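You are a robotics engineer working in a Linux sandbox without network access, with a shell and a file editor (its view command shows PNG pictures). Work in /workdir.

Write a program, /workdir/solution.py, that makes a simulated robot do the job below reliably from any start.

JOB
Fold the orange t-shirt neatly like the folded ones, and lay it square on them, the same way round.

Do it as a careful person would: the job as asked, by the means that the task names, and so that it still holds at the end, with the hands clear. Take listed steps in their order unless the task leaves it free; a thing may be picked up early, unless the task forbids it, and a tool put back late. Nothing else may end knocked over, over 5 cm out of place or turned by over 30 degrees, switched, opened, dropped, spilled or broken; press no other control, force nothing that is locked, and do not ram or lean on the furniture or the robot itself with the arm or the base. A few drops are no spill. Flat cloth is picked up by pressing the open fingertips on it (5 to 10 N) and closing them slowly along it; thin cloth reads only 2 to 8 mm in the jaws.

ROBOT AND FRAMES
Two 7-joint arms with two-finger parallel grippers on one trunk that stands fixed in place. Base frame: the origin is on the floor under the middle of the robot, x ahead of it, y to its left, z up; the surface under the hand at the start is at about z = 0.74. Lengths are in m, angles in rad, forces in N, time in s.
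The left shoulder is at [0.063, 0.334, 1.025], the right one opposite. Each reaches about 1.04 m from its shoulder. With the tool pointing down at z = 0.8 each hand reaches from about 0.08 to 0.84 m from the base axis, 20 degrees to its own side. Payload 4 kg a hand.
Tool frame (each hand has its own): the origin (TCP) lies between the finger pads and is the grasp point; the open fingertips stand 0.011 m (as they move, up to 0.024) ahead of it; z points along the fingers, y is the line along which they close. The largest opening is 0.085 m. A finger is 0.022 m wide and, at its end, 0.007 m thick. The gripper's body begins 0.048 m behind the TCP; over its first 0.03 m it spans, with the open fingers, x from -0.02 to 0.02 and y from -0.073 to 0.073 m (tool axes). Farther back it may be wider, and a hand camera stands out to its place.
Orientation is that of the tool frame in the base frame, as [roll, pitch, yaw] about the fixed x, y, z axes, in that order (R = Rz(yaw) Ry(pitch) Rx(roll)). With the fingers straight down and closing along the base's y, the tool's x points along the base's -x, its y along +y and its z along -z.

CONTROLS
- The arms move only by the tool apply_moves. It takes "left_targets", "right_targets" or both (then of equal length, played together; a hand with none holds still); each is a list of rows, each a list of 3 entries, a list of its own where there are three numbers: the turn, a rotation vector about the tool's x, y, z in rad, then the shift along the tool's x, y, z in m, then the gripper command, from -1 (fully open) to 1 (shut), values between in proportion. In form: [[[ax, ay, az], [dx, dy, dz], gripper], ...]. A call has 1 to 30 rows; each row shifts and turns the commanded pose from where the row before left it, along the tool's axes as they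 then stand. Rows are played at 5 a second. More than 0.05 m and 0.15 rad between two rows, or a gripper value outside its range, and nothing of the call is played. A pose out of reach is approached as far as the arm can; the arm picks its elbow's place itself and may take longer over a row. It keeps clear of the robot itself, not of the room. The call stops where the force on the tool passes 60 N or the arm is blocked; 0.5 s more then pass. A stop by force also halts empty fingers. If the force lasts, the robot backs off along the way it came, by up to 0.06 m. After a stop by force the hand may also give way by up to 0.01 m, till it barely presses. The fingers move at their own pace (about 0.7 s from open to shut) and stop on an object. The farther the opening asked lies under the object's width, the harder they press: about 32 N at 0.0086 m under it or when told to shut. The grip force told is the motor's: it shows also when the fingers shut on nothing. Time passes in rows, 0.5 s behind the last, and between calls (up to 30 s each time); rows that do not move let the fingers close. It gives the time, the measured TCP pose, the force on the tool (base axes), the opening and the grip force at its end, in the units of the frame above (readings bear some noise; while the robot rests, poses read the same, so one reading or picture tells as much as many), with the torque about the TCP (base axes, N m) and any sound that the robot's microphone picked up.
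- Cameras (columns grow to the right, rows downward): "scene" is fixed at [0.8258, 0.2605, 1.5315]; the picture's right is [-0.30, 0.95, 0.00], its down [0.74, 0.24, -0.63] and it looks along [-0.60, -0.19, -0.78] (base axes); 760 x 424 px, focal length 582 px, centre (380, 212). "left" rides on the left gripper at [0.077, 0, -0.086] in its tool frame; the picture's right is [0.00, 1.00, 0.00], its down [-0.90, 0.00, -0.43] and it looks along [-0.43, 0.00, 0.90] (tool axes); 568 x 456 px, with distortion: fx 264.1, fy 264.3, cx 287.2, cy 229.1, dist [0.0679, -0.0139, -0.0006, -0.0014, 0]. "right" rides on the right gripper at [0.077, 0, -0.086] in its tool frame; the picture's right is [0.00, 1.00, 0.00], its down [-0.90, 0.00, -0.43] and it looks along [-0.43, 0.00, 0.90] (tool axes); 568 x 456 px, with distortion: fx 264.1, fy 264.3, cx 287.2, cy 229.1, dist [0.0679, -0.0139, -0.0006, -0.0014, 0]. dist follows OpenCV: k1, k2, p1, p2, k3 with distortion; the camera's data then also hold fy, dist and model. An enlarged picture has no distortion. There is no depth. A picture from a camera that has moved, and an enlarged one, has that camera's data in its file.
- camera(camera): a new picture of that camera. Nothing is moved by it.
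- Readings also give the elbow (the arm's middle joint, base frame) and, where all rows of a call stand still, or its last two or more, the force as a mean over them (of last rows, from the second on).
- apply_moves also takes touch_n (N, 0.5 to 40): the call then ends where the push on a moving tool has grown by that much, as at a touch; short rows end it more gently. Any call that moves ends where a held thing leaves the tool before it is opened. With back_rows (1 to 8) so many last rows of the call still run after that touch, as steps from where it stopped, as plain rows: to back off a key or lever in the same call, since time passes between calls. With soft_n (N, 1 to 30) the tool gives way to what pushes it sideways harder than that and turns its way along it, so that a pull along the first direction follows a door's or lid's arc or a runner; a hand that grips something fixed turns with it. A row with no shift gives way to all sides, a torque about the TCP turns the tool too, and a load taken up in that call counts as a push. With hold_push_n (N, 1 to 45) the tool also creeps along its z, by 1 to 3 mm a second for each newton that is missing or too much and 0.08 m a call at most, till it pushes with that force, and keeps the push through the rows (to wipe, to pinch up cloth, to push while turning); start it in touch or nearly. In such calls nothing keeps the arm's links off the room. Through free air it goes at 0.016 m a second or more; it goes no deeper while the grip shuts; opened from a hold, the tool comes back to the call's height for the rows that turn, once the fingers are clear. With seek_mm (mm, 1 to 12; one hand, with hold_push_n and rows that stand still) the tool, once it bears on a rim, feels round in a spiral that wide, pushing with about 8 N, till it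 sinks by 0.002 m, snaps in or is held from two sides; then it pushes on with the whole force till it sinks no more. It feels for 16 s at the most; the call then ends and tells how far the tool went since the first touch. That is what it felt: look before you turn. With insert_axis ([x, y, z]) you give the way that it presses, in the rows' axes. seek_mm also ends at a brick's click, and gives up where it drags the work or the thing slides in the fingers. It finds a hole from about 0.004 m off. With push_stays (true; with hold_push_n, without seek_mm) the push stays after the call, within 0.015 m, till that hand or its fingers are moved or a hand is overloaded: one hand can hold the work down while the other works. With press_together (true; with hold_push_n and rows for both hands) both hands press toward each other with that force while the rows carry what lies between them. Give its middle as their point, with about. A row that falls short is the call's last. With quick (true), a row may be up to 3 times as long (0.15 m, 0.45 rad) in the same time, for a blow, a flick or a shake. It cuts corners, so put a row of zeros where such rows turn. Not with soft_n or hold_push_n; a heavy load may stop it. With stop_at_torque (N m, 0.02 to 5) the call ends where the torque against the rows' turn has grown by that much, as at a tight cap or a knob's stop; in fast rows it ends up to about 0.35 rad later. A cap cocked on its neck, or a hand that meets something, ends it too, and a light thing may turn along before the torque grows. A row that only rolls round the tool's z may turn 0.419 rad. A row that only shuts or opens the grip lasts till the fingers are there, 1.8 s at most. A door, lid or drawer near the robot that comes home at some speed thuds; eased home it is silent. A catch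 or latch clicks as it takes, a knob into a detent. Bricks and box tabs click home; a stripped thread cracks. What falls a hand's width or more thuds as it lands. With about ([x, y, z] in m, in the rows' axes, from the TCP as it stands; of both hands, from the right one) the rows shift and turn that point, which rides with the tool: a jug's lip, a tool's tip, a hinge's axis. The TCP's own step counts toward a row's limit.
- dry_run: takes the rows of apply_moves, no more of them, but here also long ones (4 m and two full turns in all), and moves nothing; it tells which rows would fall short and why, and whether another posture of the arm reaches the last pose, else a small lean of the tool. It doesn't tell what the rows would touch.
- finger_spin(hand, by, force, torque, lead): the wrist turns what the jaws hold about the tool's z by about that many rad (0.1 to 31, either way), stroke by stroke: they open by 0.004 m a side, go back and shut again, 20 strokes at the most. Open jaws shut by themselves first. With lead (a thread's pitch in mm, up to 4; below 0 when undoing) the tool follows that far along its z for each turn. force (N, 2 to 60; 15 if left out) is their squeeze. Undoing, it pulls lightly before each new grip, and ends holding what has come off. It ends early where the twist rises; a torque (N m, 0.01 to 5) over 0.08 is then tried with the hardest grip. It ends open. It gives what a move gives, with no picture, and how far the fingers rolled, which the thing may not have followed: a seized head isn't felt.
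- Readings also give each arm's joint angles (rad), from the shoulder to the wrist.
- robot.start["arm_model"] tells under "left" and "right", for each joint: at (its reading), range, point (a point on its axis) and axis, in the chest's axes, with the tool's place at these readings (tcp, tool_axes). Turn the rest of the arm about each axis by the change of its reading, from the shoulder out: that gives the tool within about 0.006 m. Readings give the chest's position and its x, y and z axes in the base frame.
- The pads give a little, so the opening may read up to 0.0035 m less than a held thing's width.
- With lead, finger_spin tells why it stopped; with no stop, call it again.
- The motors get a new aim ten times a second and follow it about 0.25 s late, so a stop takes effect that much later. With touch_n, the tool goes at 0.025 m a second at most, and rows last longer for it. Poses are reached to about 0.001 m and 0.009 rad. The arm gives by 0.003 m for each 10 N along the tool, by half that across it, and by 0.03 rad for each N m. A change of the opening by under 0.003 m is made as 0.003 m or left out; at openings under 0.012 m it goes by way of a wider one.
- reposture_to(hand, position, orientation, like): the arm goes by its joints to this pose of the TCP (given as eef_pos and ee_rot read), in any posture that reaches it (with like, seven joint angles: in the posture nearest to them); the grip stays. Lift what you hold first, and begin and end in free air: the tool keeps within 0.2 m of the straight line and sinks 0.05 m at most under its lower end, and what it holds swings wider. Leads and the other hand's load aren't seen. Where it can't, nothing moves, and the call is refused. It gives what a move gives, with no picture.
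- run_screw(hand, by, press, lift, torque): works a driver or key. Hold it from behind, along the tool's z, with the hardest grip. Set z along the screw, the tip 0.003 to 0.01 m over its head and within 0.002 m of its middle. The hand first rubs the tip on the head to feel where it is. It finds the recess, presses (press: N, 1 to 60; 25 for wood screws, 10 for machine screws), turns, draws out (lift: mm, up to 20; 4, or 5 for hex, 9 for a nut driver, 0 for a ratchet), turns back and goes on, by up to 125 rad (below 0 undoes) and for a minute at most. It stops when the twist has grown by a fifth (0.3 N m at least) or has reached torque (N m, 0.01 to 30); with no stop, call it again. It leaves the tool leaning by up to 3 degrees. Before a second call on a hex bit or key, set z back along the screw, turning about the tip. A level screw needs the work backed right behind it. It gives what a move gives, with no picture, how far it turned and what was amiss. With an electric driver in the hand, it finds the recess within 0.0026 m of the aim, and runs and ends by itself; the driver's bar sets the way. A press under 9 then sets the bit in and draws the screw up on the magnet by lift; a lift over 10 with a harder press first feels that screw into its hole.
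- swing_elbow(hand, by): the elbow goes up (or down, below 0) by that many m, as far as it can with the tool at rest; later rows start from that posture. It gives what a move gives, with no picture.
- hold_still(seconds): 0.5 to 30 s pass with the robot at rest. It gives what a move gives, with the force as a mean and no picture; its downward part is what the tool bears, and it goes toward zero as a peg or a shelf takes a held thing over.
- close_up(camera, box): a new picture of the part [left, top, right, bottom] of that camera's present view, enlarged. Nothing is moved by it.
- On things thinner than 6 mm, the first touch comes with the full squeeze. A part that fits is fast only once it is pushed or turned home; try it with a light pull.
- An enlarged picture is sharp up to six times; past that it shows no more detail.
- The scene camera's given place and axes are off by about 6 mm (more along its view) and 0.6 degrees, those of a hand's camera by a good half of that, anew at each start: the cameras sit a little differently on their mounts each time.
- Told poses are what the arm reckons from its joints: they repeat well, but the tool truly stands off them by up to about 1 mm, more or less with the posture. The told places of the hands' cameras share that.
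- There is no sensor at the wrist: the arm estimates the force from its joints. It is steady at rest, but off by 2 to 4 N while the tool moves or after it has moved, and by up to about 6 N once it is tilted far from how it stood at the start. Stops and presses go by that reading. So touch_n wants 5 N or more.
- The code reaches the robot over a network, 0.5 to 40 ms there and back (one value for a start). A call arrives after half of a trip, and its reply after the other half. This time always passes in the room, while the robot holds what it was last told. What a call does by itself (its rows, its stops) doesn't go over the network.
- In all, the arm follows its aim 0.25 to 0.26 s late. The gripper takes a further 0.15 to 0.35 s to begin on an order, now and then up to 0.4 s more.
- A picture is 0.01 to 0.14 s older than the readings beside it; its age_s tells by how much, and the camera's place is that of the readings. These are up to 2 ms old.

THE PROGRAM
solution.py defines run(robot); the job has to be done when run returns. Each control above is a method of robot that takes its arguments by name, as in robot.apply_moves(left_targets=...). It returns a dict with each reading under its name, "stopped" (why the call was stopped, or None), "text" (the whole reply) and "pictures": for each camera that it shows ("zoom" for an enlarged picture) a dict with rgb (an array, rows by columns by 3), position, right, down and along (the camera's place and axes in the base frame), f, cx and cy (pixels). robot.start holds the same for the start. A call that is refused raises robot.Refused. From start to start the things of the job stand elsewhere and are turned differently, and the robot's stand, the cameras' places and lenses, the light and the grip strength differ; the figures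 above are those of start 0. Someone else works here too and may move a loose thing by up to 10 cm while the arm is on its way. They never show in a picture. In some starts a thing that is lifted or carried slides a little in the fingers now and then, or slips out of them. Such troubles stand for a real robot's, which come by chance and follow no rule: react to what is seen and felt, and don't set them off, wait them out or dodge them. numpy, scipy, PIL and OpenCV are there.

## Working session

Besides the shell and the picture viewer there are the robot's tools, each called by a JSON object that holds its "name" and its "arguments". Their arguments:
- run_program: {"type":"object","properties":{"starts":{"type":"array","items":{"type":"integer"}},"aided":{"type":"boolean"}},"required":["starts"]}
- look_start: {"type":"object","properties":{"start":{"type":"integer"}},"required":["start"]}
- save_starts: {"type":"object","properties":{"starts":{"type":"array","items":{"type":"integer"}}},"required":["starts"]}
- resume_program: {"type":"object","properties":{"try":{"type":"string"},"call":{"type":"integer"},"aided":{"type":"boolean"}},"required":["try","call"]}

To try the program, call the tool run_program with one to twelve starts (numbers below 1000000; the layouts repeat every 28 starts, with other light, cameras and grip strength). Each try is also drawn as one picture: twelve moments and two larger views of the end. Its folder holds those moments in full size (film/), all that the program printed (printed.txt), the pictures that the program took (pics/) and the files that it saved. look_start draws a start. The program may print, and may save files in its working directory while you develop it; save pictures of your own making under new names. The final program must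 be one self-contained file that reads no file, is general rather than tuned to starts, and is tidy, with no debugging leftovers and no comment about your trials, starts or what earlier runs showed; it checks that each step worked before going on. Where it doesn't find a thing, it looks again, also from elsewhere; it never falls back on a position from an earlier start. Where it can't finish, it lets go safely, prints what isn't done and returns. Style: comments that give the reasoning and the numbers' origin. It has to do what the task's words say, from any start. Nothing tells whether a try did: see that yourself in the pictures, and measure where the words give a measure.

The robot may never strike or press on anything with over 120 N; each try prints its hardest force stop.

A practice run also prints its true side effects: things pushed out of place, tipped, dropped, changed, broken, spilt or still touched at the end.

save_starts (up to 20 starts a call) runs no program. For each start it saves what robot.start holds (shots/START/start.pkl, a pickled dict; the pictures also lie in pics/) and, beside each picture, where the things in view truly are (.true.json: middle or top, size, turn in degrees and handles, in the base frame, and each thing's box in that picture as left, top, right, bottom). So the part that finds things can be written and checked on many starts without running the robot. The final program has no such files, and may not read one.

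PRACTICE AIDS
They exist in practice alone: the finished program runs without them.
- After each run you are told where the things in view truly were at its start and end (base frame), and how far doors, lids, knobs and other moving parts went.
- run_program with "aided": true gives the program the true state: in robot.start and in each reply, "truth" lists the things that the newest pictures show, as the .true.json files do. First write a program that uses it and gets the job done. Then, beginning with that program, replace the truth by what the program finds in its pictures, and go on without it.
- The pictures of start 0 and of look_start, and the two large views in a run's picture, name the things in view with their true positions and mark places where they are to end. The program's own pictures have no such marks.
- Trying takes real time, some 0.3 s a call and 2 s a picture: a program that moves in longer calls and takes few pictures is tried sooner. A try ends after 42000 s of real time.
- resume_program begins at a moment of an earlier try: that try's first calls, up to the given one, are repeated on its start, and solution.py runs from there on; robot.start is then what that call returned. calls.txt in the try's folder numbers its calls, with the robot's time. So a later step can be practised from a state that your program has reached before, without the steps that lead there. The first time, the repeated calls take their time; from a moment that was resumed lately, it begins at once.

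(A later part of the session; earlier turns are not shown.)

```bash
cd /workdir; cat dev/src/a_head.py dev/src/b_arms.py
```

```text
"""Fold the orange t-shirt like those on the pile and lay it on them.

The cloth is too soft to be flipped over by an edge, and a pinch takes only its top sheets,
so every step lets gravity do the shaping:
 1. Hang the heap by its two outermost tips, the sleeves, and lay it out to bare the hem.
 2. Hang it by the hem corners and lay it flat, print up, collar away from the robot.
 3. Lift it where it is to fold across, and lay it down doubled, with its lower half underneath.
 4. Lift it by one long fold line, so that the flap on that side hangs behind the body, and lower
    it onto the pile in a zigzag: the other flap goes down first, then the body over both flaps.
All places come from the hand cameras, whose pictures are projected onto the table's plane.
Lengths are in m; angles in degrees, except in the rows sent to the robot.
"""
from itertools import product

import cv2
import numpy as np
from scipy import ndimage
from scipy.signal import detrend
from scipy.spatial.distance import cdist
from scipy.spatial.transform import Rotation

HANDS = ("left", "right")
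SIDE = {"left": 1, "right": -1}
UP = np.array([0.0, 0.0, 1.0])
CELL = 0.002                                        # of all maps: about one pixel from 0.55 m

# From the robot's description.
TABLE = 0.74
FULL_OPENING = 0.085
TIP_AHEAD, TIP_HALF_WIDTH = 0.024, 0.011            # the shut fingertips, from the TCP
CAMERA_PLACE = np.array([0.077, 0.0, -0.086])       # tool frame
CAMERA_TILT = 25.5                                  # its view is turned so far from the fingers
SHOULDER = {"left": np.array([0.063, 0.334, 1.025]), "right": np.array([0.063, -0.334, 1.025])}
POST = np.array([-0.04, 0.0])                       # the trunk's upright, as the scene camera shows it
UPPER_ARM, FOREARM, WRIST_TO_TCP = 0.421, 0.314, 0.311      # distances in its arm model
EASY_SPAN = UPPER_ARM + FOREARM - 0.03              # shoulder to wrist, with the elbow still bent
# Corners of the gripper's body and of a 9 cm wide camera housing, in the tool frame.
HAND_CORNERS = np.array([[x, side * y, z] for side in (-1, 1) for x, y, z in
                         ((0.02, 0.073, -0.048), (-0.02, 0.073, -0.048), (0.095, 0.045, -0.07))])


class Trouble(Exception):
    """A step did not work; the text says what was seen or felt."""


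def unit(vector):
    return vector / np.linalg.norm(vector, axis=-1, keepdims=True)


def direction(azimuth):
    return np.stack([np.cos(np.radians(azimuth)), np.sin(np.radians(azimuth))], -1)


def azimuth_of(vector):
    return float(np.degrees(np.arctan2(vector[1], vector[0])))


class Frame:
    """Axes on the table: `ahead` points the way of the collar, `left` across it."""

    def __init__(self, origin, heading):
        self.origin, self.heading = np.asarray(origin, float), float(heading)
        self.ahead, self.left = direction(heading), direction(heading + 90)

    def point(self, ahead, left):
        return self.origin + np.multiply.outer(ahead, self.ahead) + np.multiply.outer(left, self.left)

    def local(self, points):
        offset = np.asarray(points) - self.origin
        return offset @ self.ahead, offset @ self.left

    def patch(self, ahead, left):
        """A grid of points between two limits each way."""
        return self.point(*np.meshgrid(np.arange(*ahead, CELL), np.arange(*left, CELL), indexing="ij"))


# ---------------------------------------------------------------- poses that the arms can reach
# A pose is (position, turn), the turn as a matrix. These functions also take stacks of poses.

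def rotation(axis, angle):
    return Rotation.from_rotvec(np.asarray(angle)[..., None] * axis, degrees=True).as_matrix()


def tilt(lean, toward):
    """The turn that swings downward fingers by `lean` toward an azimuth."""
    return rotation(np.insert(direction(toward - 90), 2, 0, -1), lean)


def tool(yaw, lean=0.0):
    """Fingers down, camera on the side of azimuth `yaw`; they close across that azimuth.
    A lean toward the camera's side keeps both fingertips level."""
    return tilt(lean, yaw) @ rotation(UP, yaw) @ np.diag([1.0, -1.0, -1.0])


def bearing(hand, point):
    return azimuth_of(np.asarray(point)[:2] - SHOULDER[hand][:2])


def tip_pose(xy, z, turn):
    """The TCP pose that puts the lowest corner of the fingertips at (xy, z)."""
    width, fingers = turn[..., 0], turn[..., 2]
    tip = TIP_AHEAD * fingers - TIP_HALF_WIDTH * np.clip(width[..., 2:] / 0.25, -1, 1) * width
    tip[..., 2] = TIP_AHEAD * fingers[..., 2] - TIP_HALF_WIDTH * abs(width[..., 2])
    return np.insert(np.asarray(xy, float), 2, z, -1) - tip, turn


def arm_joints(hand, position, turn):
    """Shoulder, elbow and wrist at a TCP pose, with the elbow up."""
    shoulder, wrist = SHOULDER[hand], position - WRIST_TO_TCP * turn[..., 2]
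    span, along = np.linalg.norm(wrist - shoulder, axis=-1, keepdims=True), unit(wrist - shoulder)
    cosine = np.minimum(1.0, (UPPER_ARM ** 2 + span ** 2 - FOREARM ** 2) / (2 * UPPER_ARM * span))
    raised = np.sqrt(1 - cosine ** 2) * unit(UP - along[..., 2:] * along + 1e-9)
    return np.broadcast_arrays(shoulder, shoulder + UPPER_ARM * (cosine * along + raised), wrist)


def arm_points(hand, position, turn):
    """Points along an arm, from the foot of its column to the gripper's body and on toward the
    camera, which needs 0.03 less room than a link."""
    joints, camera = arm_joints(hand, position, turn), position + turn @ (CAMERA_PLACE - [0.03, 0, 0])
    chain = np.array([joints[0] - 0.25 * UP, *joints, position - 0.1 * turn[..., 2], camera])
    return np.concatenate(np.linspace(chain[:-1], chain[1:], 8))


def strain(hand, position, turn, other=None):
    """How far a pose lies outside the arm's easy range; 0 inside it. The wrist can be 0.245 to
    0.735 from the shoulder and bend by 2.04 rad; near those limits rows fall short. Links are
    0.09 thick, so their axes keep 0.15 from the post and 0.125 from `other`, the other arm's points."""
    shoulder, elbow, wrist = arm_joints(hand, position, turn)
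    span = np.linalg.norm(wrist - shoulder, axis=-1)
    bend = np.arccos(np.clip((unit(wrist - elbow) * turn[..., 2]).sum(-1), -1, 1))
    points = arm_points(hand, position, turn)
    excess = [0 * span, span - EASY_SPAN, 0.28 - span, 0.2 * (bend - 1.85),
              0.15 - np.linalg.norm(points[..., :2] - POST, axis=-1).min(0)]
    if other is not None:
        excess.append(0.125 - cdist(other, points.reshape(-1, 3)).min(0).reshape(points.shape[:-1]).min(0))
    return np.max(excess, 0)


def carry_pose(hand, xy, z, turn, floor=TABLE, other=None, toward=None):
    """Fingertips at (xy, z), leaning from `turn` no more than the reach asks for: toward the azimuth
    given, or away from the shoulder. The hand is raised where its body or camera would come within
    10 mm of the floor."""
    toward = np.clip(bearing(hand, xy), -70, 70) if toward is None else toward
    positions, turns = tip_pose(xy, z, tilt(sorted(range(-30, 91, 2), key=abs), toward) @ turn)
    positions[:, 2] = np.maximum(positions[:, 2], floor + 0.01 - (turns[:, 2] @ HAND_CORNERS.T).min(1))
    first = np.argmin(strain(hand, positions, turns, other))
    return positions[first], turns[first]


def hover_pose(hand, xy, z, turn, other=None):
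    """Fingertips at height z over xy, or drawn back toward the shoulder till the arm is at ease."""
    positions, _ = tip_pose(xy - np.arange(0, 0.3, 0.02)[:, None] * direction(bearing(hand, xy)), z, turn)
    return positions[np.argmin(strain(hand, positions, turn, other))], turn


class Grasp:
    """How a hand pinches at a place on the table: with the yaw asked for, or as near it as the reach
    and `other`, the other arm's points, allow."""

    def __init__(self, hand, xy, yaw, other=None):
        self.xy = np.asarray(xy, float)
        # Leaning back by more than 18 degrees brings the camera down to the table. Half a turn
        # closes the same way, so it costs little; the last joint allows 150 degrees each way.
        awkward, change, lean = np.transpose(sorted(
            (((change + 90) % 180 - 90) ** 2 + 0.1 * change ** 2 + 0.5 * lean ** 2, change, lean)
            for change in range(-180, 180, 6) for lean in range(-18, 61, 3)
            if abs(yaw + change - bearing(hand, xy)) < 150))
        turns = tool(yaw + change, lean)
        excess = strain(hand, *tip_pose(xy, TABLE + (0.03 if other is None else 0.06), turns), other)
        first = np.argmin(excess)
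        self.excess, self.yaw, self.lean, self.turn = excess[first], yaw + change[first], lean[first], turns[first]
        self.cost = self.excess + 2.5e-5 * awkward[first]   # 30 degrees of yaw weigh as 0.025 of strain

    def pose(self, height, shift=0.0):
        """`height` over the place, and `shift` along the fingers' width."""
        return tip_pose(self.xy + shift * direction(self.yaw), TABLE + height, self.turn)


def view_pose(hand, target):
    """A pose whose camera looks at `target` from 0.56 over the table, as steeply as the reach allows.
    The middle of the picture's clear part lies 16.5 degrees above the camera's axis."""
    above, easy = np.array([*target, TABLE + 0.56]), SHOULDER[hand] + [0.35, 0, 0.2]
    for share in np.linspace(0, 1, 21):
        eye = above + share * (easy - above)
        turn = tool(0, CAMERA_TILT - 16.5 + np.degrees(np.arctan2(target[0] - eye[0], eye[2] - TABLE)))
        if strain(hand, eye - turn @ CAMERA_PLACE, turn) == 0:
            break
    return eye - turn @ CAMERA_PLACE, turn


# ---------------------------------------------------------------- moving

class Arms:
    """Plays paths given in the base frame. A stop on a path maps each moving hand to
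    (position, turn) or (position, turn, opening)."""

    ROW_SHIFT, ROW_TURN = 0.045, 0.135      # a tenth under what a row may do

    def __init__(self, robot):
        self.robot, self.reading = robot, robot.start
        self.aim = {hand: (*self.measured(hand), FULL_OPENING) for hand in HANDS}
        self.camera_offset = {hand: np.zeros(3) for hand in HANDS}      # from its told place, tool frame

    def measured(self, hand):
        return (np.array(self.reading[hand + "_eef_pos"], float),
                Rotation.from_euler("xyz", self.reading[hand + "_ee_rot"]).as_matrix())

    def miss(self, stop):
        """The largest distance of a hand from a stop, a radian counting as 0.15 m."""
        gaps = []
        for hand, pose in stop.items():
            position, turn = self.measured(hand)
            gaps += [np.linalg.norm(pose[0] - position), 0.15 * Rotation.from_matrix(turn.T @ pose[1]).magnitude()]
        return max(gaps)

    def holds(self, hand):
        """Shut on nothing the jaws read 0; one sheet of this cloth reads about 2 mm."""
        return self.aim[hand][2] == 0 and self.reading[hand + "_gripper_width"] > 0.0008

    def track(self, stops, step):
        """The stops with as many poses between them as the rows' limits need."""
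        last = {hand: self.aim[hand] for hand in stops[0]}
        poses = []
        for stop in stops:
            goal = {hand: (*stop[hand], last[hand][2])[:3] for hand in last}
            turns = {hand: Rotation.from_matrix(last[hand][1].T @ goal[hand][1]).as_rotvec() for hand in last}
            count = int(max(max(np.linalg.norm(goal[hand][0] - last[hand][0]) / step,
                                np.linalg.norm(turns[hand]) / self.ROW_TURN) for hand in last)) + 1
            for share in np.arange(1, count + 1) / count:
                poses.append({hand: ((1 - share) * position + share * goal[hand][0],
                                     turn @ Rotation.from_rotvec(share * turns[hand]).as_matrix(),
                                     (1 - share) * opening + share * goal[hand][2])
                              for hand, (position, turn, opening) in last.items()})
            last = goal
        return poses

    def go(self, *stops, step=ROW_SHIFT):
        """Play a path in calls of 30 rows. A row that falls short ends its call, and the robot then
        counts from where the hand is; so each call is reckoned from the measured poses."""
        poses, shortfalls = self.track(stops, step), 0
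        while poses:
            part, targets = poses[:30], {}
            for hand in part[0]:
                chain = [self.aim[hand]] + [pose[hand] for pose in part]
                targets[hand + "_targets"] = [
                    [Rotation.from_matrix(turn.T @ goal_turn).as_rotvec().tolist(),
                     (turn.T @ (goal - position)).tolist(), float(np.clip(1 - 2 * opening / FULL_OPENING, -1, 1))]
                    for (position, turn, _), (goal, goal_turn, opening) in zip(chain, chain[1:])]
            self.reading = self.robot.apply_moves(**targets, quick=step > self.ROW_SHIFT)
            short = bool(self.reading["stopped"]) or self.miss(part[-1]) > 0.012
            row = int(np.argmin([self.miss(pose) for pose in part])) if short else len(part) - 1
            for hand in part[0]:
                self.aim[hand] = (*self.measured(hand), part[row][hand][2])
            shortfalls += short
            if self.reading["stopped"] or shortfalls > 5:
                raise Trouble(self.reading["stopped"] or "the arms cannot follow the path")
            rest = poses[row + 1 + short:]      # without the row that could not be reached
            poses = self.track(rest, step) if rest else []

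    def unwind(self, hand, position, turn, stuck=False):
        """Rows let the elbow and wrist wind up over time, while `strain` reckons with the elbow up.
        So an arm that has left its plain posture, or has far to turn, goes to the pose by its joints."""
        joints, toward = self.reading[hand + "_joint angles"], bearing(hand, position)
        first, last = -SIDE[hand] * np.radians([toward, (azimuth_of(turn[:, 0]) - toward + 180) % 360 - 180])
        swing = max(Rotation.from_matrix(self.aim[hand][1].T @ turn).magnitude(), abs(last - joints[6]))
        plain = -0.7 < joints[2] < 0.3 and abs(joints[4]) < 1.2     # above 0 the third joint turns the elbow inward
        if plain and swing < 2.2 and not stuck:
            return
        try:
            self.reading = self.robot.reposture_to(
                hand=hand, position=position.tolist(), orientation=Rotation.from_matrix(turn).as_euler("xyz").tolist(),
                like=[first, 0.4, 0.0, 1.4, 0.0, 1.3, last])
            self.aim[hand] = (*self.measured(hand), self.aim[hand][2])
        except self.robot.Refused:
            pass                        # it stays as it is, and rows take it on from there

    def travel(self, hand, position, turn, opening=FULL_OPENING):
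        """Take an empty hand through free air. A row of rest lets it settle, as a picture may be 0.14 s old."""
        for stuck in (False, True):
            self.unwind(hand, position, turn, stuck)
            try:
                return self.go(*[{hand: (position, turn, opening)}] * 2)
            except Trouble:
                if stuck or self.reading["stopped"]:
                    raise

    def picture(self, hand):
        picture = self.robot.camera(camera=hand)["pictures"][hand]
        return {**picture, "position": picture["position"] + self.aim[hand][1] @ self.camera_offset[hand]}
```

```bash
cd /workdir; cat dev/src/c_see.py
```

```text
# ---------------------------------------------------------------- the table from above

GRID = np.stack(np.meshgrid(np.arange(0.10, 1.30, CELL), np.arange(-0.80, 1.00, CELL), indexing="ij"), -1)
CLOTH = TABLE + 0.003                               # the height of flat cloth's outline


def project(picture, xy, z):
    """The pixels at which a hand camera shows the points (xy, z), and how finely it shows them:
    0 outside the picture and in its lower part, where the fingers are."""
    offset = np.concatenate([xy, np.full_like(xy[..., :1], z)], -1) - np.asarray(picture["position"])
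    depth = np.maximum(offset @ np.asarray(picture["along"]), 1e-3)
    x, y = (np.clip(offset @ np.asarray(picture[axis]) / depth, -1.3, 1.3) for axis in ("right", "down"))
    k1, k2, p1, p2, k3 = picture.get("dist", np.zeros(5))
    r2 = x * x + y * y
    radial = 1 + r2 * (k1 + r2 * (k2 + r2 * k3))
    # OpenCV counts from the middle of the first pixel, the camera's data from its corner.
    u = picture["f"] * (x * radial + 2 * p1 * x * y + p2 * (r2 + 2 * x * x)) + picture["cx"] - 0.5
    v = picture.get("fy", picture["f"]) * (y * radial + p1 * (r2 + 2 * y * y) + 2 * p2 * x * y) + picture["cy"] - 0.5
    rows, columns = picture["rgb"].shape[:2]
    clear = (y < 0.12) & (u > 2) & (u < columns - 3) & (v > 2) & (v < rows - 3)
    return u.astype(np.float32), v.astype(np.float32), clear / (offset * offset).sum(-1)


def shades(picture):
    """Per pixel: orangeness, which is 0 half-way between table and cloth, and log brightness."""
    rgb = cv2.GaussianBlur(picture["rgb"].astype(np.float32), (0, 0), 0.8) + 4
    red, green, blue = np.moveaxis(rgb, -1, 0)
    # log(red / green) hardly changes from light to shadow: about 0.1 on the wood, 0.65 on the cloth.
    # On the cloth log(green / blue) is about as large; yellow and brown things have four times that.
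    redness, warmth = np.log(red / green), np.log(red / blue)
    redness[warmth - redness > np.maximum(2.2 * redness, 0.6)] = 0.1
    lit = redness[red > 60]
    wood, cloth = np.median(np.append(lit[lit < 0.3], 0.1)), np.median(np.append(lit[lit >= 0.38], 0.65))
    # In a lamp's glare red is at the top of its range, and the cloth pales as green rises. It still
    # lacks blue: log(red / blue) stays near 1.9 log(265 / green), and at least 0.2 over bright wood's.
    bright_wood = np.median(np.append(warmth[(green > 150) & (green < 225) & (redness < 0.2)], 0.45))
    pale_cloth = np.maximum(1.9 * np.log(265 / green), bright_wood + 0.2)
    in_glare = (red > 220) & (green > 150) & (warmth > (bright_wood + pale_cloth) / 2)
    redness[in_glare] = cloth
    return np.dstack([redness - (wood + cloth) / 2, np.log(rgb.mean(-1))]).astype(np.float32)


def polygon_mask(points):
    mask = np.zeros(GRID.shape[:2], np.uint8)
    cells = np.round((np.asarray(points) - GRID[0, 0]) / CELL).astype(np.int32)
    cv2.fillConvexPoly(mask, cv2.convexHull(cells[:, ::-1].copy()), 1)
    return mask > 0


def sample(image, points):
    """A map's values at points on the table."""
    cells = (np.asarray(points) - GRID[0, 0]) / CELL
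    return ndimage.map_coordinates(image.astype(np.float32), np.moveaxis(cells, -1, 0), order=1)


class TopView:
    """Pictures put together on the plane at height z. With a pile given, it and what it hides
    count as unseen, since it has the shirt's colour."""

    def __init__(self, pictures, z=CLOTH, pile=None):
        finest = np.zeros(GRID.shape[:2])
        values = np.zeros((*finest.shape, 2), np.float32)
        for picture in pictures:
            u, v, fineness = project(picture, GRID, z)
            if pile:
                fineness[polygon_mask(pile.silhouette(np.asarray(picture["position"]), z))] = 0
            finer = fineness > finest
            values[finer] = cv2.remap(shades(picture), u, v, cv2.INTER_LINEAR)[finer]
            finest[finer] = fineness[finer]
        self.seen, self.brightness = finest > 0, values[..., 1]
        # Closing bridges the dark creases, opening drops specks of noise.
        orange = (self.seen & (values[..., 0] > 0)).astype(np.uint8)
        orange = cv2.morphologyEx(orange, cv2.MORPH_CLOSE, np.ones((3, 3), np.uint8))
        self.orange = ndimage.binary_fill_holes(cv2.morphologyEx(orange, cv2.MORPH_OPEN, np.ones((3, 3), np.uint8)))

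    def patches(self):
        """The masks of the orange things of 0.02 m2 or more (a fifth of a folded shirt), largest first."""
        labels, count = ndimage.label(self.orange)
        areas = np.bincount(labels.ravel(), minlength=count + 1) * CELL ** 2
        return [labels == label for label in np.argsort(-areas) if label and areas[label] > 0.02]

    def cut_off(self, mask):
        """How much of a patch's outline, in m, borders on what was not seen."""
        return CELL * np.count_nonzero(ndimage.binary_dilation(mask) & ~self.seen)

    def patch_at(self, xy):
        """The mask of the orange thing at a place, or None unless all of it was seen."""
        masks = [mask for mask in self.patches() if sample(mask, xy[None])[0] > 0.5]
        return masks[0] if masks and self.cut_off(masks[0]) < 0.02 else None

    def edge(self, mask, points, way):
        """How far from each point a patch ends along `way`; nan where that end was not seen."""
        steps = np.arange(-0.9, 0.9, CELL / 2)
        inside = sample(mask, points[:, None] + steps[:, None] * way) > 0.5
        ends = steps[len(steps) - 1 - np.argmax(inside[:, ::-1], 1)] + CELL / 4
        visible = sample(self.seen, points + (ends[:, None] + 0.005) * way) > 0.99
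        return np.where(inside.any(1) & visible, ends, np.nan)


def contour_of(mask):
    """A patch's outline as cells (column, row)."""
    return max(cv2.findContours(mask.astype(np.uint8), cv2.RETR_EXTERNAL, cv2.CHAIN_APPROX_NONE)[0], key=len)


def places(cells):
    return np.asarray(cells, float).reshape(-1, 2)[:, ::-1] * CELL + GRID[0, 0]


def box_of(mask):
    """The smallest rectangle round a patch: its frame (along the longer side, facing away from
    the robot), its length and width, and the share of it that the patch fills."""
    corners = places(cv2.boxPoints(cv2.minAreaRect(contour_of(mask))))
    short, long = sorted((corners[1] - corners[0], corners[2] - corners[1]), key=np.linalg.norm)
    length, width = np.linalg.norm(long), np.linalg.norm(short)
    frame = Frame(corners.mean(0), (azimuth_of(long) + 90) % 180 - 90)
    return frame, length, width, mask.sum() * CELL ** 2 / (length * width)


def find_collar(mask, heading):
    """Slide a collar's outline along the end of a patch that faces `heading`. Gives by how much it
    fits better than a straight line (0.002 at a collar, below 0 elsewhere), and the middle of the
    line between the collar's tips. They stand 0.148 apart and 0.017 beyond the back of the neck."""
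    across = np.arange(-55, 56) * CELL
    shape = np.interp(abs(across), (0, 0.04, 0.06, 0.074, 0.094, 0.11), (0.018, 0.014, 0.009, 0.001, 0.014, 0.021))
    frame = Frame(GRID[mask].mean(0), heading)
    ahead, left = frame.local(GRID[mask])
    outline = ndimage.maximum(ahead, np.round(left / CELL).astype(int) + 1000, np.arange(-150, 151) + 1000)
    pieces = np.lib.stride_tricks.sliding_window_view(outline, len(across))
    ends = (pieces + shape).mean(1)
    gains = abs(detrend(pieces)).mean(1) - abs(detrend(pieces + shape)).mean(1)
    # A shoulder can look much alike, but it lies 0.02 or more behind the patch's very end.
    gains -= 0.1 * np.maximum(0, outline.max() - ends)
    best = np.argmax(gains)
    return gains[best], frame.point(ends[best], (best - len(gains) // 2) * CELL)


def find_table(pictures, things):
    """The x of the table's near and far edge: the first clear steps in brightness or colour
    before and behind the things on it. Grain and shadows stay under 0.15, the edges are over 0.5."""
    (near, right), (far, left) = things.min(0), things.max(0)
    band, x = GRID[:, (GRID[0, :, 1] > right - 0.05) & (GRID[0, :, 1] < left + 0.15)], GRID[:, 0, 0]
    changes = []
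    for picture in pictures:
        u, v, fineness = project(picture, band, TABLE)
        values = cv2.remap(shades(picture), u, v, cv2.INTER_LINEAR)
        bare = ndimage.binary_erosion((fineness > 0) & (values[..., 0] < 0), iterations=4)
        changes.append(np.ma.array(np.roll(values, -3, 0) - np.roll(values, 3, 0), mask=np.dstack([~bare] * 2)))
    changes = np.ma.concatenate(changes, 1)
    seen = changes[..., 0].count(1) >= 40
    step = seen * np.linalg.norm(np.ma.median(changes, 1).filled(0) * [4, 1], axis=1)
    edges = x[(step > 0.28) & (step == ndimage.maximum_filter1d(step, 9))]
    before, behind = edges[(edges < near + 0.005) & (edges > near - 0.15)], edges[edges > far + 0.1]
    return (before[-1] if len(before) else near), (behind[0] if len(behind) else x[seen][-1])


class Pile(Frame):
    """The folded shirts: a frame at their middle, their size and the height of their top."""

    def __init__(self, origin, heading, length, width, top):
        super().__init__(origin, heading)
        self.length, self.width, self.top = length, width, top

    def corners(self, margin=0.0):
        return self.point(np.array([1, 1, -1, -1]) * (self.length / 2 + margin),
                          np.array([1, -1, -1, 1]) * (self.width / 2 + margin))

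    def covers(self, xy, margin):
        ahead, left = self.local(xy)
        return abs(ahead) < self.length / 2 + margin and abs(left) < self.width / 2 + margin

    def silhouette(self, eye, z):
        """Points round what the pile covers of the plane at height z, seen from `eye`."""
        corners = self.corners(0.015)
        return np.vstack([corners, eye[:2] + (corners - eye[:2]) * (eye[2] - z) / (eye[2] - self.top)])


def detail(picture, brightness, patch, z):
    """A patch of the plane at height z. The hand's shadow moves with it, so only fine detail is kept."""
    view = cv2.remap(brightness, *project(picture, patch, z)[:2], cv2.INTER_LINEAR)
    return view - cv2.GaussianBlur(view, (0, 0), 4)


def shift_between(pictures, centre):
    """How far the second of two pictures from one spot shows the table from where the first does;
    nothing if they hardly agree. They are compared 0.15 round `centre`, shifted by up to 0.03."""
    patch = Frame(centre, 0).patch((-0.18, 0.18), (-0.18, 0.18))
    first, second = (detail(picture, shades(picture)[..., 1].copy(), patch, TABLE) for picture in pictures)
    scores = cv2.matchTemplate(second, first[15:-15, 15:-15], cv2.TM_CCOEFF_NORMED)
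    scores = cv2.resize(scores, None, fx=5, fy=5, interpolation=cv2.INTER_CUBIC)
    best = np.array(np.unravel_index(np.argmax(scores), scores.shape))
    return (best - (len(scores) - 1) / 2) * CELL / 5 * (scores.max() > 0.3)


def height_of(pictures, patch, lowest=0.005, highest=0.12, where=Ellipsis):
    """The height, within limits over the table, at which two pictures of one camera agree best on a patch."""
    images = [shades(picture)[..., 1].copy() for picture in pictures]
    heights, scores = TABLE + np.arange(lowest, highest, 0.001), []
    for z in heights:
        details = [detail(picture, image, patch, z)[where].ravel() for picture, image in zip(pictures, images)]
        scores.append(np.corrcoef(details)[0, 1])
    return float(heights[np.argmax(scores)])


def table_error(pictures, centre):
    """By how much two pictures of one camera show the bare table round `centre` too high;
    nothing if hardly any of it is bare."""
    patch = Frame(centre, 0).patch((-0.14, 0.22), (-0.35, 0.35))
    views = [TopView([picture]) for picture in pictures]
    bare = ndimage.binary_erosion(np.all([view.seen & ~view.orange for view in views], 0), iterations=12)
    bare = sample(bare, patch) > 0.5
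    return height_of(pictures, patch, -0.025, 0.025, bare) - TABLE if bare.mean() > 0.03 else 0.0


def measure_pile(pictures, rough):
    """The pile in two pictures from above it, or None where they don't show all of it."""
    top = height_of(pictures, rough.patch((-0.12, 0.16), (-0.10, 0.10)))
    view = TopView(pictures, top)
    mask = view.patch_at(rough.origin)
    if mask is None:
        return None
    frame, _, _, filled = box_of(mask)
    heading = max((frame.heading, frame.heading + 180), key=lambda heading: find_collar(mask, heading)[0])
    frame, (gain, collar) = Frame(frame.origin, heading), find_collar(mask, heading)
    if filled < 0.85 or gain < 0:
        return None
    along, across = frame.point(np.linspace(-0.12, 0.10, 23), 0), frame.point(0, np.linspace(-0.1, 0.1, 21))
    width = sum(np.nanmedian(view.edge(mask, along, way)) for way in (frame.left, -frame.left))
    # A lower shirt may stand out at one side, so it is the top one's collar that gives the middle line.
    (front, middle), back = frame.local(collar), np.nanmedian(view.edge(mask, across, -frame.ahead))
    return Pile(frame.point((front - back) / 2, middle), heading, front + back, width, top)


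def near_right_corner(pictures, pile):
    """The frame at that corner of the pile, along its right edge; or None. The shirt never covers it."""
    view, expected = TopView(pictures, pile.top), polygon_mask(pile.corners())
    mask = max(view.patches(), key=lambda mask: (mask & expected).sum(), default=view.orange)
    ahead = np.arange(-0.12, 0.10, 0.01)
    side = straight_line(ahead, -view.edge(mask, pile.point(ahead, 0), -pile.left))
    if not side:
        return None
    edge = Frame(pile.point(0, side[1]), pile.heading + np.degrees(np.arctan(side[0])))
    back = view.edge(mask, edge.point(0, np.arange(0.03, 0.12, 0.01)), -edge.ahead)
    return None if np.isnan(back).all() else Frame(edge.point(-np.nanmedian(back), 0), edge.heading)


def outermost(mask, way, inset):
    """The place farthest along `way` that is at least `inset` inside a patch."""
    inner = GRID[ndimage.distance_transform_edt(mask) * CELL >= inset]
    if not len(inner):
        raise Trouble("no part of the shirt lies in reach")
    return inner[np.argmax(inner @ way)]


def straight_line(positions, values):
    """(slope, offset) of a line through the values that were seen, deaf to a few strays; or None."""
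    positions, values = positions[np.isfinite(values)], values[np.isfinite(values)]
    if len(values) < 6:
        return None
    first, second = np.triu_indices(len(values), 1)
    slope = np.median((values[second] - values[first]) / (positions[second] - positions[first]))
    return slope, np.median(values - slope * positions)
```

```bash
cd /workdir; sed -n 1,330p dev/src/d_job.py
```

```text
# ---------------------------------------------------------------- the job

# The shirt as it lies flat, measured in pictures from above; a sleeve's tip stands out from the body.
SHIRT_LENGTH, SHIRT_WIDTH, SLEEVE = 0.68, 0.47, 0.07
# A pinch takes the more sheets, the wider and deeper it is: (opening, depth, least reading of the jaws).
# Two sheets read 0.0035 and three 0.005; of the doubled shirt's four, the third belongs to its lower half.
LIGHT_PINCH, FULL_PINCH = (0.04, 0.002, 0.0008), (0.07, 0.0035, 0.0043)


class Job:
    def __init__(self, robot):
        self.arms = Arms(robot)
        self.pile = self.corner = None                  # the pile, and the corner by which it is followed
        self.view = self.shirt = None                   # the last look and the shirt's mask in it
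        self.near = self.far = None                     # x of the table's edges
        self.shirt_y = None                             # where to look for the shirt
        self.grasps, self.lifted = {}, False            # the step's pinches, and whether they have lifted
        self.lead = direction(0)                        # the way in which the step draws the shirt out
        self.ways_tried = []                            # (fold line, far hand) of each try at the pile

    # ---- looking

    def scan(self, hand, y):
        """Three overlapping pictures that cover the table's depth."""
        pictures = []
        for x in (0.62, 0.40, 0.90):
            self.arms.travel(hand, *view_pose(hand, (x, y)))
            pictures.append(self.arms.picture(hand))
        return pictures

    def stereo(self, hand, centre):
        """Two pictures 0.16 apart, the second nearer the shoulder, so that it is in reach too."""
        outward = np.copysign(1, centre[1] - SHOULDER[hand][1])
        position, turn = view_pose(hand, centre + [0, 0.08 * outward])
        pictures = []
        for shift in (0.0, -0.16 * outward):
            self.arms.travel(hand, position + [0, shift, 0], turn)
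            pictures.append(self.arms.picture(hand))
        return pictures

    def park(self, hand, y):
        self.arms.travel(hand, *view_pose(hand, (0.58, SIDE[hand] * max(0.33, SIDE[hand] * y + 0.45))))

    def calibrate(self, hand):
        """A camera sits a little off its told place, and so shows the table up to 0.01 aside and too high or
        low. The shift turns with the hand, so two pictures from one spot, a third of a turn apart, give it."""
        position, turn = view_pose(hand, (0.48, 0.25 * SIDE[hand]))
        eye, spins, pictures = position + turn @ CAMERA_PLACE, rotation(UP, [-60, 60]), []
        for spin in spins:
            self.arms.travel(hand, eye - spin @ turn @ CAMERA_PLACE, spin @ turn)
            pictures.append(self.arms.picture(hand))
        shift = np.linalg.solve((spins[1] - spins[0])[:2, :2], shift_between(pictures, eye[:2]))
        centre = np.array([0.6, 0.25 * SIDE[hand]])
        self.arms.camera_offset[hand] = -turn.T @ [*shift, table_error(self.stereo(hand, centre), centre)]

    def survey(self):
        """Find the table, the pile and the shirt. Of two orange things the squarer is the pile."""
        self.park("right", 0.0)
        for hand in HANDS:
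            self.calibrate(hand)
        for left, right in ((0.3, -0.25), (0.5, -0.1), (0.15, -0.45)):
            self.park("right", left)
            pictures = self.scan("left", left) + self.scan("right", right)
            view = TopView(pictures)
            patches = sorted(view.patches()[:2], key=lambda mask: box_of(mask)[3])
            if len(patches) == 2 and all(view.cut_off(mask) < 0.02 for mask in patches):
                self.near, self.far = find_table(pictures, GRID[patches[0] | patches[1]])
                self.shirt_y = GRID[patches[0]][:, 1].mean()
                if self.look_at_pile(box_of(patches[1])[0]):
                    return
        raise Trouble("the shirt and the pile were not both found")

    def pile_pictures(self, centre):
        self.park("left", centre[1])
        return self.stereo("right", centre)

    def look_at_pile(self, rough):
        """Measure the pile; where it isn't wholly in view, centre on what is and look again."""
        for _ in range(3):
            pictures = self.pile_pictures(rough.origin)
            pile = measure_pile(pictures, rough)
            corner = pile and near_right_corner(pictures, pile)
            if corner:
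                self.pile, self.corner = pile, corner
                return True
            boxes = [box_of(mask)[0] for mask in TopView(pictures).patches()]
            near = [box for box in boxes if np.linalg.norm(box.origin - rough.origin) < 0.15]
            if not near:
                break
            rough = near[0]
        return False

    def follow_pile(self):
        """Someone may have moved the pile. Its corner repeats within 3 mm and 1 degree."""
        for _ in range(2):
            pile, old = self.pile, self.corner
            new = near_right_corner(self.pile_pictures(pile.origin), pile)
            if not new or np.linalg.norm(new.origin - old.origin) < 0.008 and abs(new.heading - old.heading) < 2.5:
                return
            origin, heading = new.point(*old.local(pile.origin)), pile.heading + new.heading - old.heading
            self.pile, self.corner = Pile(origin, heading, pile.length, pile.width, pile.top), new

    def look(self):
        """Look at the shirt from above; from elsewhere if it lies to one side or doesn't show."""
        for shift in (0.0, 0.0, 0.3, -0.3):
            y = self.shirt_y + shift
            self.park("right", y)
            view = TopView(self.scan("left", y), pile=self.pile)
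            if view.patches():
                self.view, self.shirt = view, view.patches()[0]
                self.shirt_y = GRID[self.shirt][:, 1].mean()
                if abs(self.shirt_y - y) < 0.15:
                    return
        raise Trouble("the shirt is not to be seen")

    def side_edge(self, frame, side, start, end):
        """The shirt's left (1) or right (-1) edge between two distances behind a frame's origin,
        as (slope, offset) in that frame, or None where the pile or the table's edge hides it."""
        ahead = -np.arange(start, end, 0.01)
        ahead = ahead[frame.point(ahead, 0)[:, 0] > self.near + 0.03]
        return straight_line(ahead, side * self.view.edge(self.shirt, frame.point(ahead, 0), side * frame.left))

    def lies_spread(self):
        """Whether the shirt is as wide as its body and covers half of what it covers when flat."""
        cloth = GRID[self.shirt]
        return np.ptp(cloth[:, 1]) > SHIRT_WIDTH and len(cloth) * CELL ** 2 > 0.5 * SHIRT_WIDTH * SHIRT_LENGTH

    def flat_frame(self):
        """The frame at the collar of the shirt if it lies flat, collar away from the robot; or None."""
        collar = find_collar(self.shirt, 0)[1]
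        frame = Frame(collar, 0)
        # Between 0.32 and 0.52 behind the collar the outline is the body's, clear of the sleeves.
        edges = {side: self.side_edge(frame, side, 0.32, 0.52) for side in (1, -1)}
        edges = {side: np.polyval(line, -0.42) for side, line in edges.items() if line}
        if not edges or len(edges) == 2 and edges[1] - edges[-1] < 0.85 * SHIRT_WIDTH:
            return None
        middle = np.mean([edge - side * SHIRT_WIDTH / 2 for side, edge in edges.items()])
        frame = Frame(collar, azimuth_of([0.42, -middle]))
        # Shoulders that lie flat end 0.03 behind the collar's tips at the fold lines.
        shoulders = self.view.edge(self.shirt, frame.point(0, np.array([-0.5, 0.5]) * self.pile.width), frame.ahead)
        return frame if abs(frame.heading) < 20 and not np.any(shoulders < -0.07) else None

    def doubled_frame(self):
        """The frame on the cross fold, behind the collar, and its distance from the collar;
        None unless the shirt lies doubled to the pile's length."""
        frame, left = Frame(find_collar(self.shirt, 0)[1], 0), np.arange(-0.15, 0.19, 0.01)
        fold = straight_line(left, self.view.edge(self.shirt, frame.point(0, left), -frame.ahead))
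        if not fold:
            return None
        heading = np.degrees(np.arctan(fold[0]))
        length = fold[1] * np.cos(np.radians(heading))
        if abs(heading) > 15 or abs(length - self.pile.length) > 0.022:
            return None
        return Frame(frame.origin - length * direction(heading), heading), length

    def lies_as_seen(self):
        """Whether the outline round both pinches, now seen from close by, is where it was.
        The view from so low differs in up to a fifth of the cells where cloth is heaped."""
        for hand, grasp in self.grasps.items():
            view = TopView([self.arms.picture(hand)], pile=self.pile)
            window = view.seen & self.view.seen & (np.linalg.norm(GRID - grasp.xy, axis=-1) < 0.11)
            window &= GRID[..., 0] > self.near
            if np.count_nonzero(window & (view.orange != self.shirt)) > 0.2 * np.count_nonzero(window):
                return False
        return True

    # ---- pinching, carrying, letting go

    def take(self, plan, pinch):
        """Pinch the shirt with both hands where `plan` says, in its order. If the shirt was moved
        while they were on their way, look and plan anew."""
        self.grasps, confirmed = plan(), False
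        for looks_left in (2, 1, 0):
            if max(grasp.excess for grasp in self.grasps.values()) > 0.02:
                raise Trouble("the shirt lies out of reach")
            if next(iter(self.grasps)) == "right":
                self.park("left", self.shirt_y)
            for hand, grasp in self.grasps.items():
                # By stages, since a hand may have to pass under the other arm's elbow.
                hover, *descent = (hover_pose(hand, grasp.xy, TABLE + height, grasp.turn, self.other_arm(hand))
                                   for height in (0.2, 0.14, 0.08))
                self.arms.travel(hand, *hover, opening=pinch[0])
                self.arms.unwind(hand, *hover)
                self.arms.go(*({hand: pose} for pose in (*descent, grasp.pose(0.08))))
            if confirmed or not looks_left or self.lies_as_seen():
                break
            self.rise(0.1)
            self.look()
            earlier, self.grasps = self.grasps, plan()
            confirmed = all(np.linalg.norm(earlier[hand].xy - self.grasps[hand].xy) < 0.015 for hand in HANDS)
        self.pinch(*pinch)

    def other_arm(self, hand):
        other = HANDS[hand == "left"]
        return arm_points(other, *self.arms.aim[other][:2])

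    def pinch(self, opening, depth, least):
        """Press the fingertips on the cloth, close them along it and lift by 0.03; a hand that has
        too little lets go and tries wider and deeper, twice at most, as each try leaves a ridge.
        The last rows down are short, to touch gently. A path that ends 2 to 4 mm under the table's
        top presses with 4 to 10 N, as the arm gives. Rows that only close would each wait for the
        fingers, so they also sway by half a mm."""
        hands = HANDS

        def at(height, width, shift=0.0):
            return {hand: (*self.grasps[hand].pose(height, shift), width) for hand in hands}
        for tries_left in (2, 1, 0):
            rows = round(opening / 0.013)
            closing = [at(-depth, opening * max(0, 1 - row / rows), 0.0005 * (-1) ** row) for row in range(1, rows + 5)]
            self.arms.go(*(at(height, opening) for height in (0.05, 0.016, 0.008, 0.003, -depth)),
                         *closing, at(0.015, 0), at(0.03, 0))
            hands = [hand for hand in HANDS if self.arms.reading[hand + "_gripper_width"] < least]
            if not hands:
                return
            if tries_left:
                opening, depth = min(opening + 0.007, FULL_OPENING), depth + 0.0007
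                self.arms.go(at(0.01, 0), *(at(height, opening) for height in (0.01, 0.03, 0.05, 0.05)))
        for hand in hands:
            if not self.arms.holds(hand):
                raise Trouble(f"the {hand} hand cannot pinch the cloth")

    def carry(self, *stops, step=Arms.ROW_SHIFT):
        self.lifted = True
        self.arms.go(*stops, step=step)
        for hand in HANDS:
            if not self.arms.holds(hand):
                raise Trouble(f"the cloth slipped from the {hand} hand")

    def abreast(self, frame, half, z, turns):
        """The stop with the hands `half` to either side of a frame's origin, and clear of the pile.
        `turns` holds their orientations for a frame that faces along x."""
        stop, other = {}, None
        for hand in HANDS:
            xy = frame.point(0, SIDE[hand] * half)
            height = max(z, self.pile.top + 0.02) if self.pile.covers(xy, 0.02) else z
            floor = self.pile.top if self.pile.covers(xy, 0.15) else TABLE
            stop[hand] = carry_pose(hand, xy, height, rotation(UP, frame.heading) @ turns[hand], floor, other)
            other = arm_points(hand, *stop[hand])
        return stop

    def farthest(self, frame, ahead, half, z, turns):
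        """The largest distance along a frame, up to `ahead`, at which both hands reach abreast."""
        for ahead in ahead - np.arange(0, 0.5, 0.01):
            stop = self.abreast(Frame(frame.point(ahead, 0), frame.heading), half, z, turns)
            if all(np.linalg.norm(arm_joints(hand, *stop[hand])[2] - SHOULDER[hand]) <= EASY_SPAN for hand in HANDS):
                break
        return ahead

    def let_go(self):
        """Open a little and leave sideways over the cloth's edge, so that the finger that is
        inside the fold doesn't lift it."""
        start = {hand: self.arms.aim[hand] for hand in HANDS}
        way_out = ((0, 0.001), (0.001, 0.002), (0.002, 0.003), (0.015, 0.005), (0.025, 0.015), (0.03, 0.035))
        self.arms.go(*({hand: (position + [*(out * self.lead), up], turn, 0.035)
                        for hand, (position, turn, _) in start.items()} for out, up in way_out))
        self.rise(0.08)

    def put_down(self):
        """After trouble. A shirt in the air is laid beside the pile, drawn out the way in which its
        held part belongs, so that it keeps its print up and its collar away."""
        tips = {hand: position + TIP_AHEAD * turn[:, 2] for hand, (position, turn, _) in self.arms.aim.items()}
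        if self.lifted:
            middle, place = (tips["left"] + tips["right"]) / 2, np.array([self.near + 0.3, self.lane(0.31)])
            self.shirt_y = place[1]
            way = ((place - 0.15 * self.lead, max(middle[2], TABLE + 0.3)), (place + 0.15 * self.lead, TABLE + 0.06))
            self.arms.go(*({hand: carry_pose(hand, xy + (tips[hand] - middle)[:2], z, tool(grasp.yaw))
                            for hand, grasp in self.grasps.items()} for xy, z in way))
        if min(opening for _, _, opening in self.arms.aim.values()) < FULL_OPENING:
            self.let_go()

    def rise(self, height):
        """Lift both hands. Where they stand in line, the near one has reached in under the other
        arm, and withdraws toward its own side."""
        stop, other = {}, None
        in_line = abs(self.arms.aim["left"][0][1] - self.arms.aim["right"][0][1]) < 0.15
        for hand in self.grasps:
            position, turn, _ = self.arms.aim[hand]
            tip = position + TIP_AHEAD * turn[:, 2]
            aside = 0.22 * SIDE[hand] if in_line and stop else 0.0
            stop[hand] = hover_pose(hand, tip[:2] + [0, aside], tip[2] + height, turn, other)
            other = arm_points(hand, *stop[hand])
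        self.arms.go(stop)

    # ---- the steps

    def lane(self, clearance, least=0.0):
        """The y of a line along x that lies `clearance` left of the pile, and not right of `least`."""
        return max(least, self.pile.corners()[:, 1].max() + clearance)

    def in_reach(self, hand):
        """The part of the shirt that a hand reaches when it leans by 45 degrees at most."""
        return self.shirt & (np.linalg.norm(GRID - SHOULDER[hand][:2], axis=-1) < 0.94)

    def spread(self):
        """Hang the shirt by its outermost tips and lay it down away from the robot, hem first."""
        def plan():
            # 0.024 inside the outline, both fingers stand on cloth.
            return {hand: Grasp(hand, outermost(self.in_reach(hand), direction(90 * side), 0.024), 90 * side)
                    for hand, side in SIDE.items()}
        self.lead = direction(0)
        self.take(plan, LIGHT_PINCH)
        turns = {hand: tool(self.grasps[hand].yaw) for hand in HANDS}
        line = Frame((0, self.lane(0.31, 0.05)), 0)
        start = self.near + 0.10

        def at(x, height, half=0.26):
            # The sleeve ends are 0.57 apart, less what the pinches gather.
            x = self.farthest(line, min(x, self.far - 0.12), half, TABLE + height, turns)
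            return self.abreast(Frame(line.point(x, 0), 0), half, TABLE + height, turns)
        # From the sleeves the hem hangs 0.54 lower. Leading by more than the hands sink drags it flat.
        self.carry(at(start + 0.15, 0.29, 0.24), at(start + 0.03, 0.58), at(start, 0.55), at(start + 0.05, 0.48),
                   at(start + 0.30, 0.36), at(start + 0.50, 0.10), at(start + 0.52, 0.05))
        self.let_go()
        self.shirt_y = line.origin[1]

    def lay_flat(self):
        """Hang the shirt by its hem corners, swing the collar out and draw the hem back over the table."""
        def plan():
            corners = {hand: outermost(self.shirt, direction(135 * SIDE[hand]), 0.0) for hand in HANDS}
            hem = Frame((0, 0), np.clip(azimuth_of(corners["left"] - corners["right"]) - 90, -30, 30))
            # The fingers close along the hem: 0.016 keeps their width on cloth, 0.012 more their opening.
            return {hand: Grasp(hand, outermost(self.shirt, direction(hem.heading + 135 * SIDE[hand]), 0.016)
                                - SIDE[hand] * 0.012 * hem.left, hem.heading) for hand in HANDS}
        self.lead = direction(180)
        self.take(plan, LIGHT_PINCH)
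        hem = self.grasps["left"].xy - self.grasps["right"].xy
        # A corner may lie turned under, so the hem is not pulled wider than it lay. A pinch that reads
        # more than front and back has gathered some of the hem, about 0.01 for each further sheet;
        # unless the hands give that much, the taut hem pulls the cloth out of the jaws.
```

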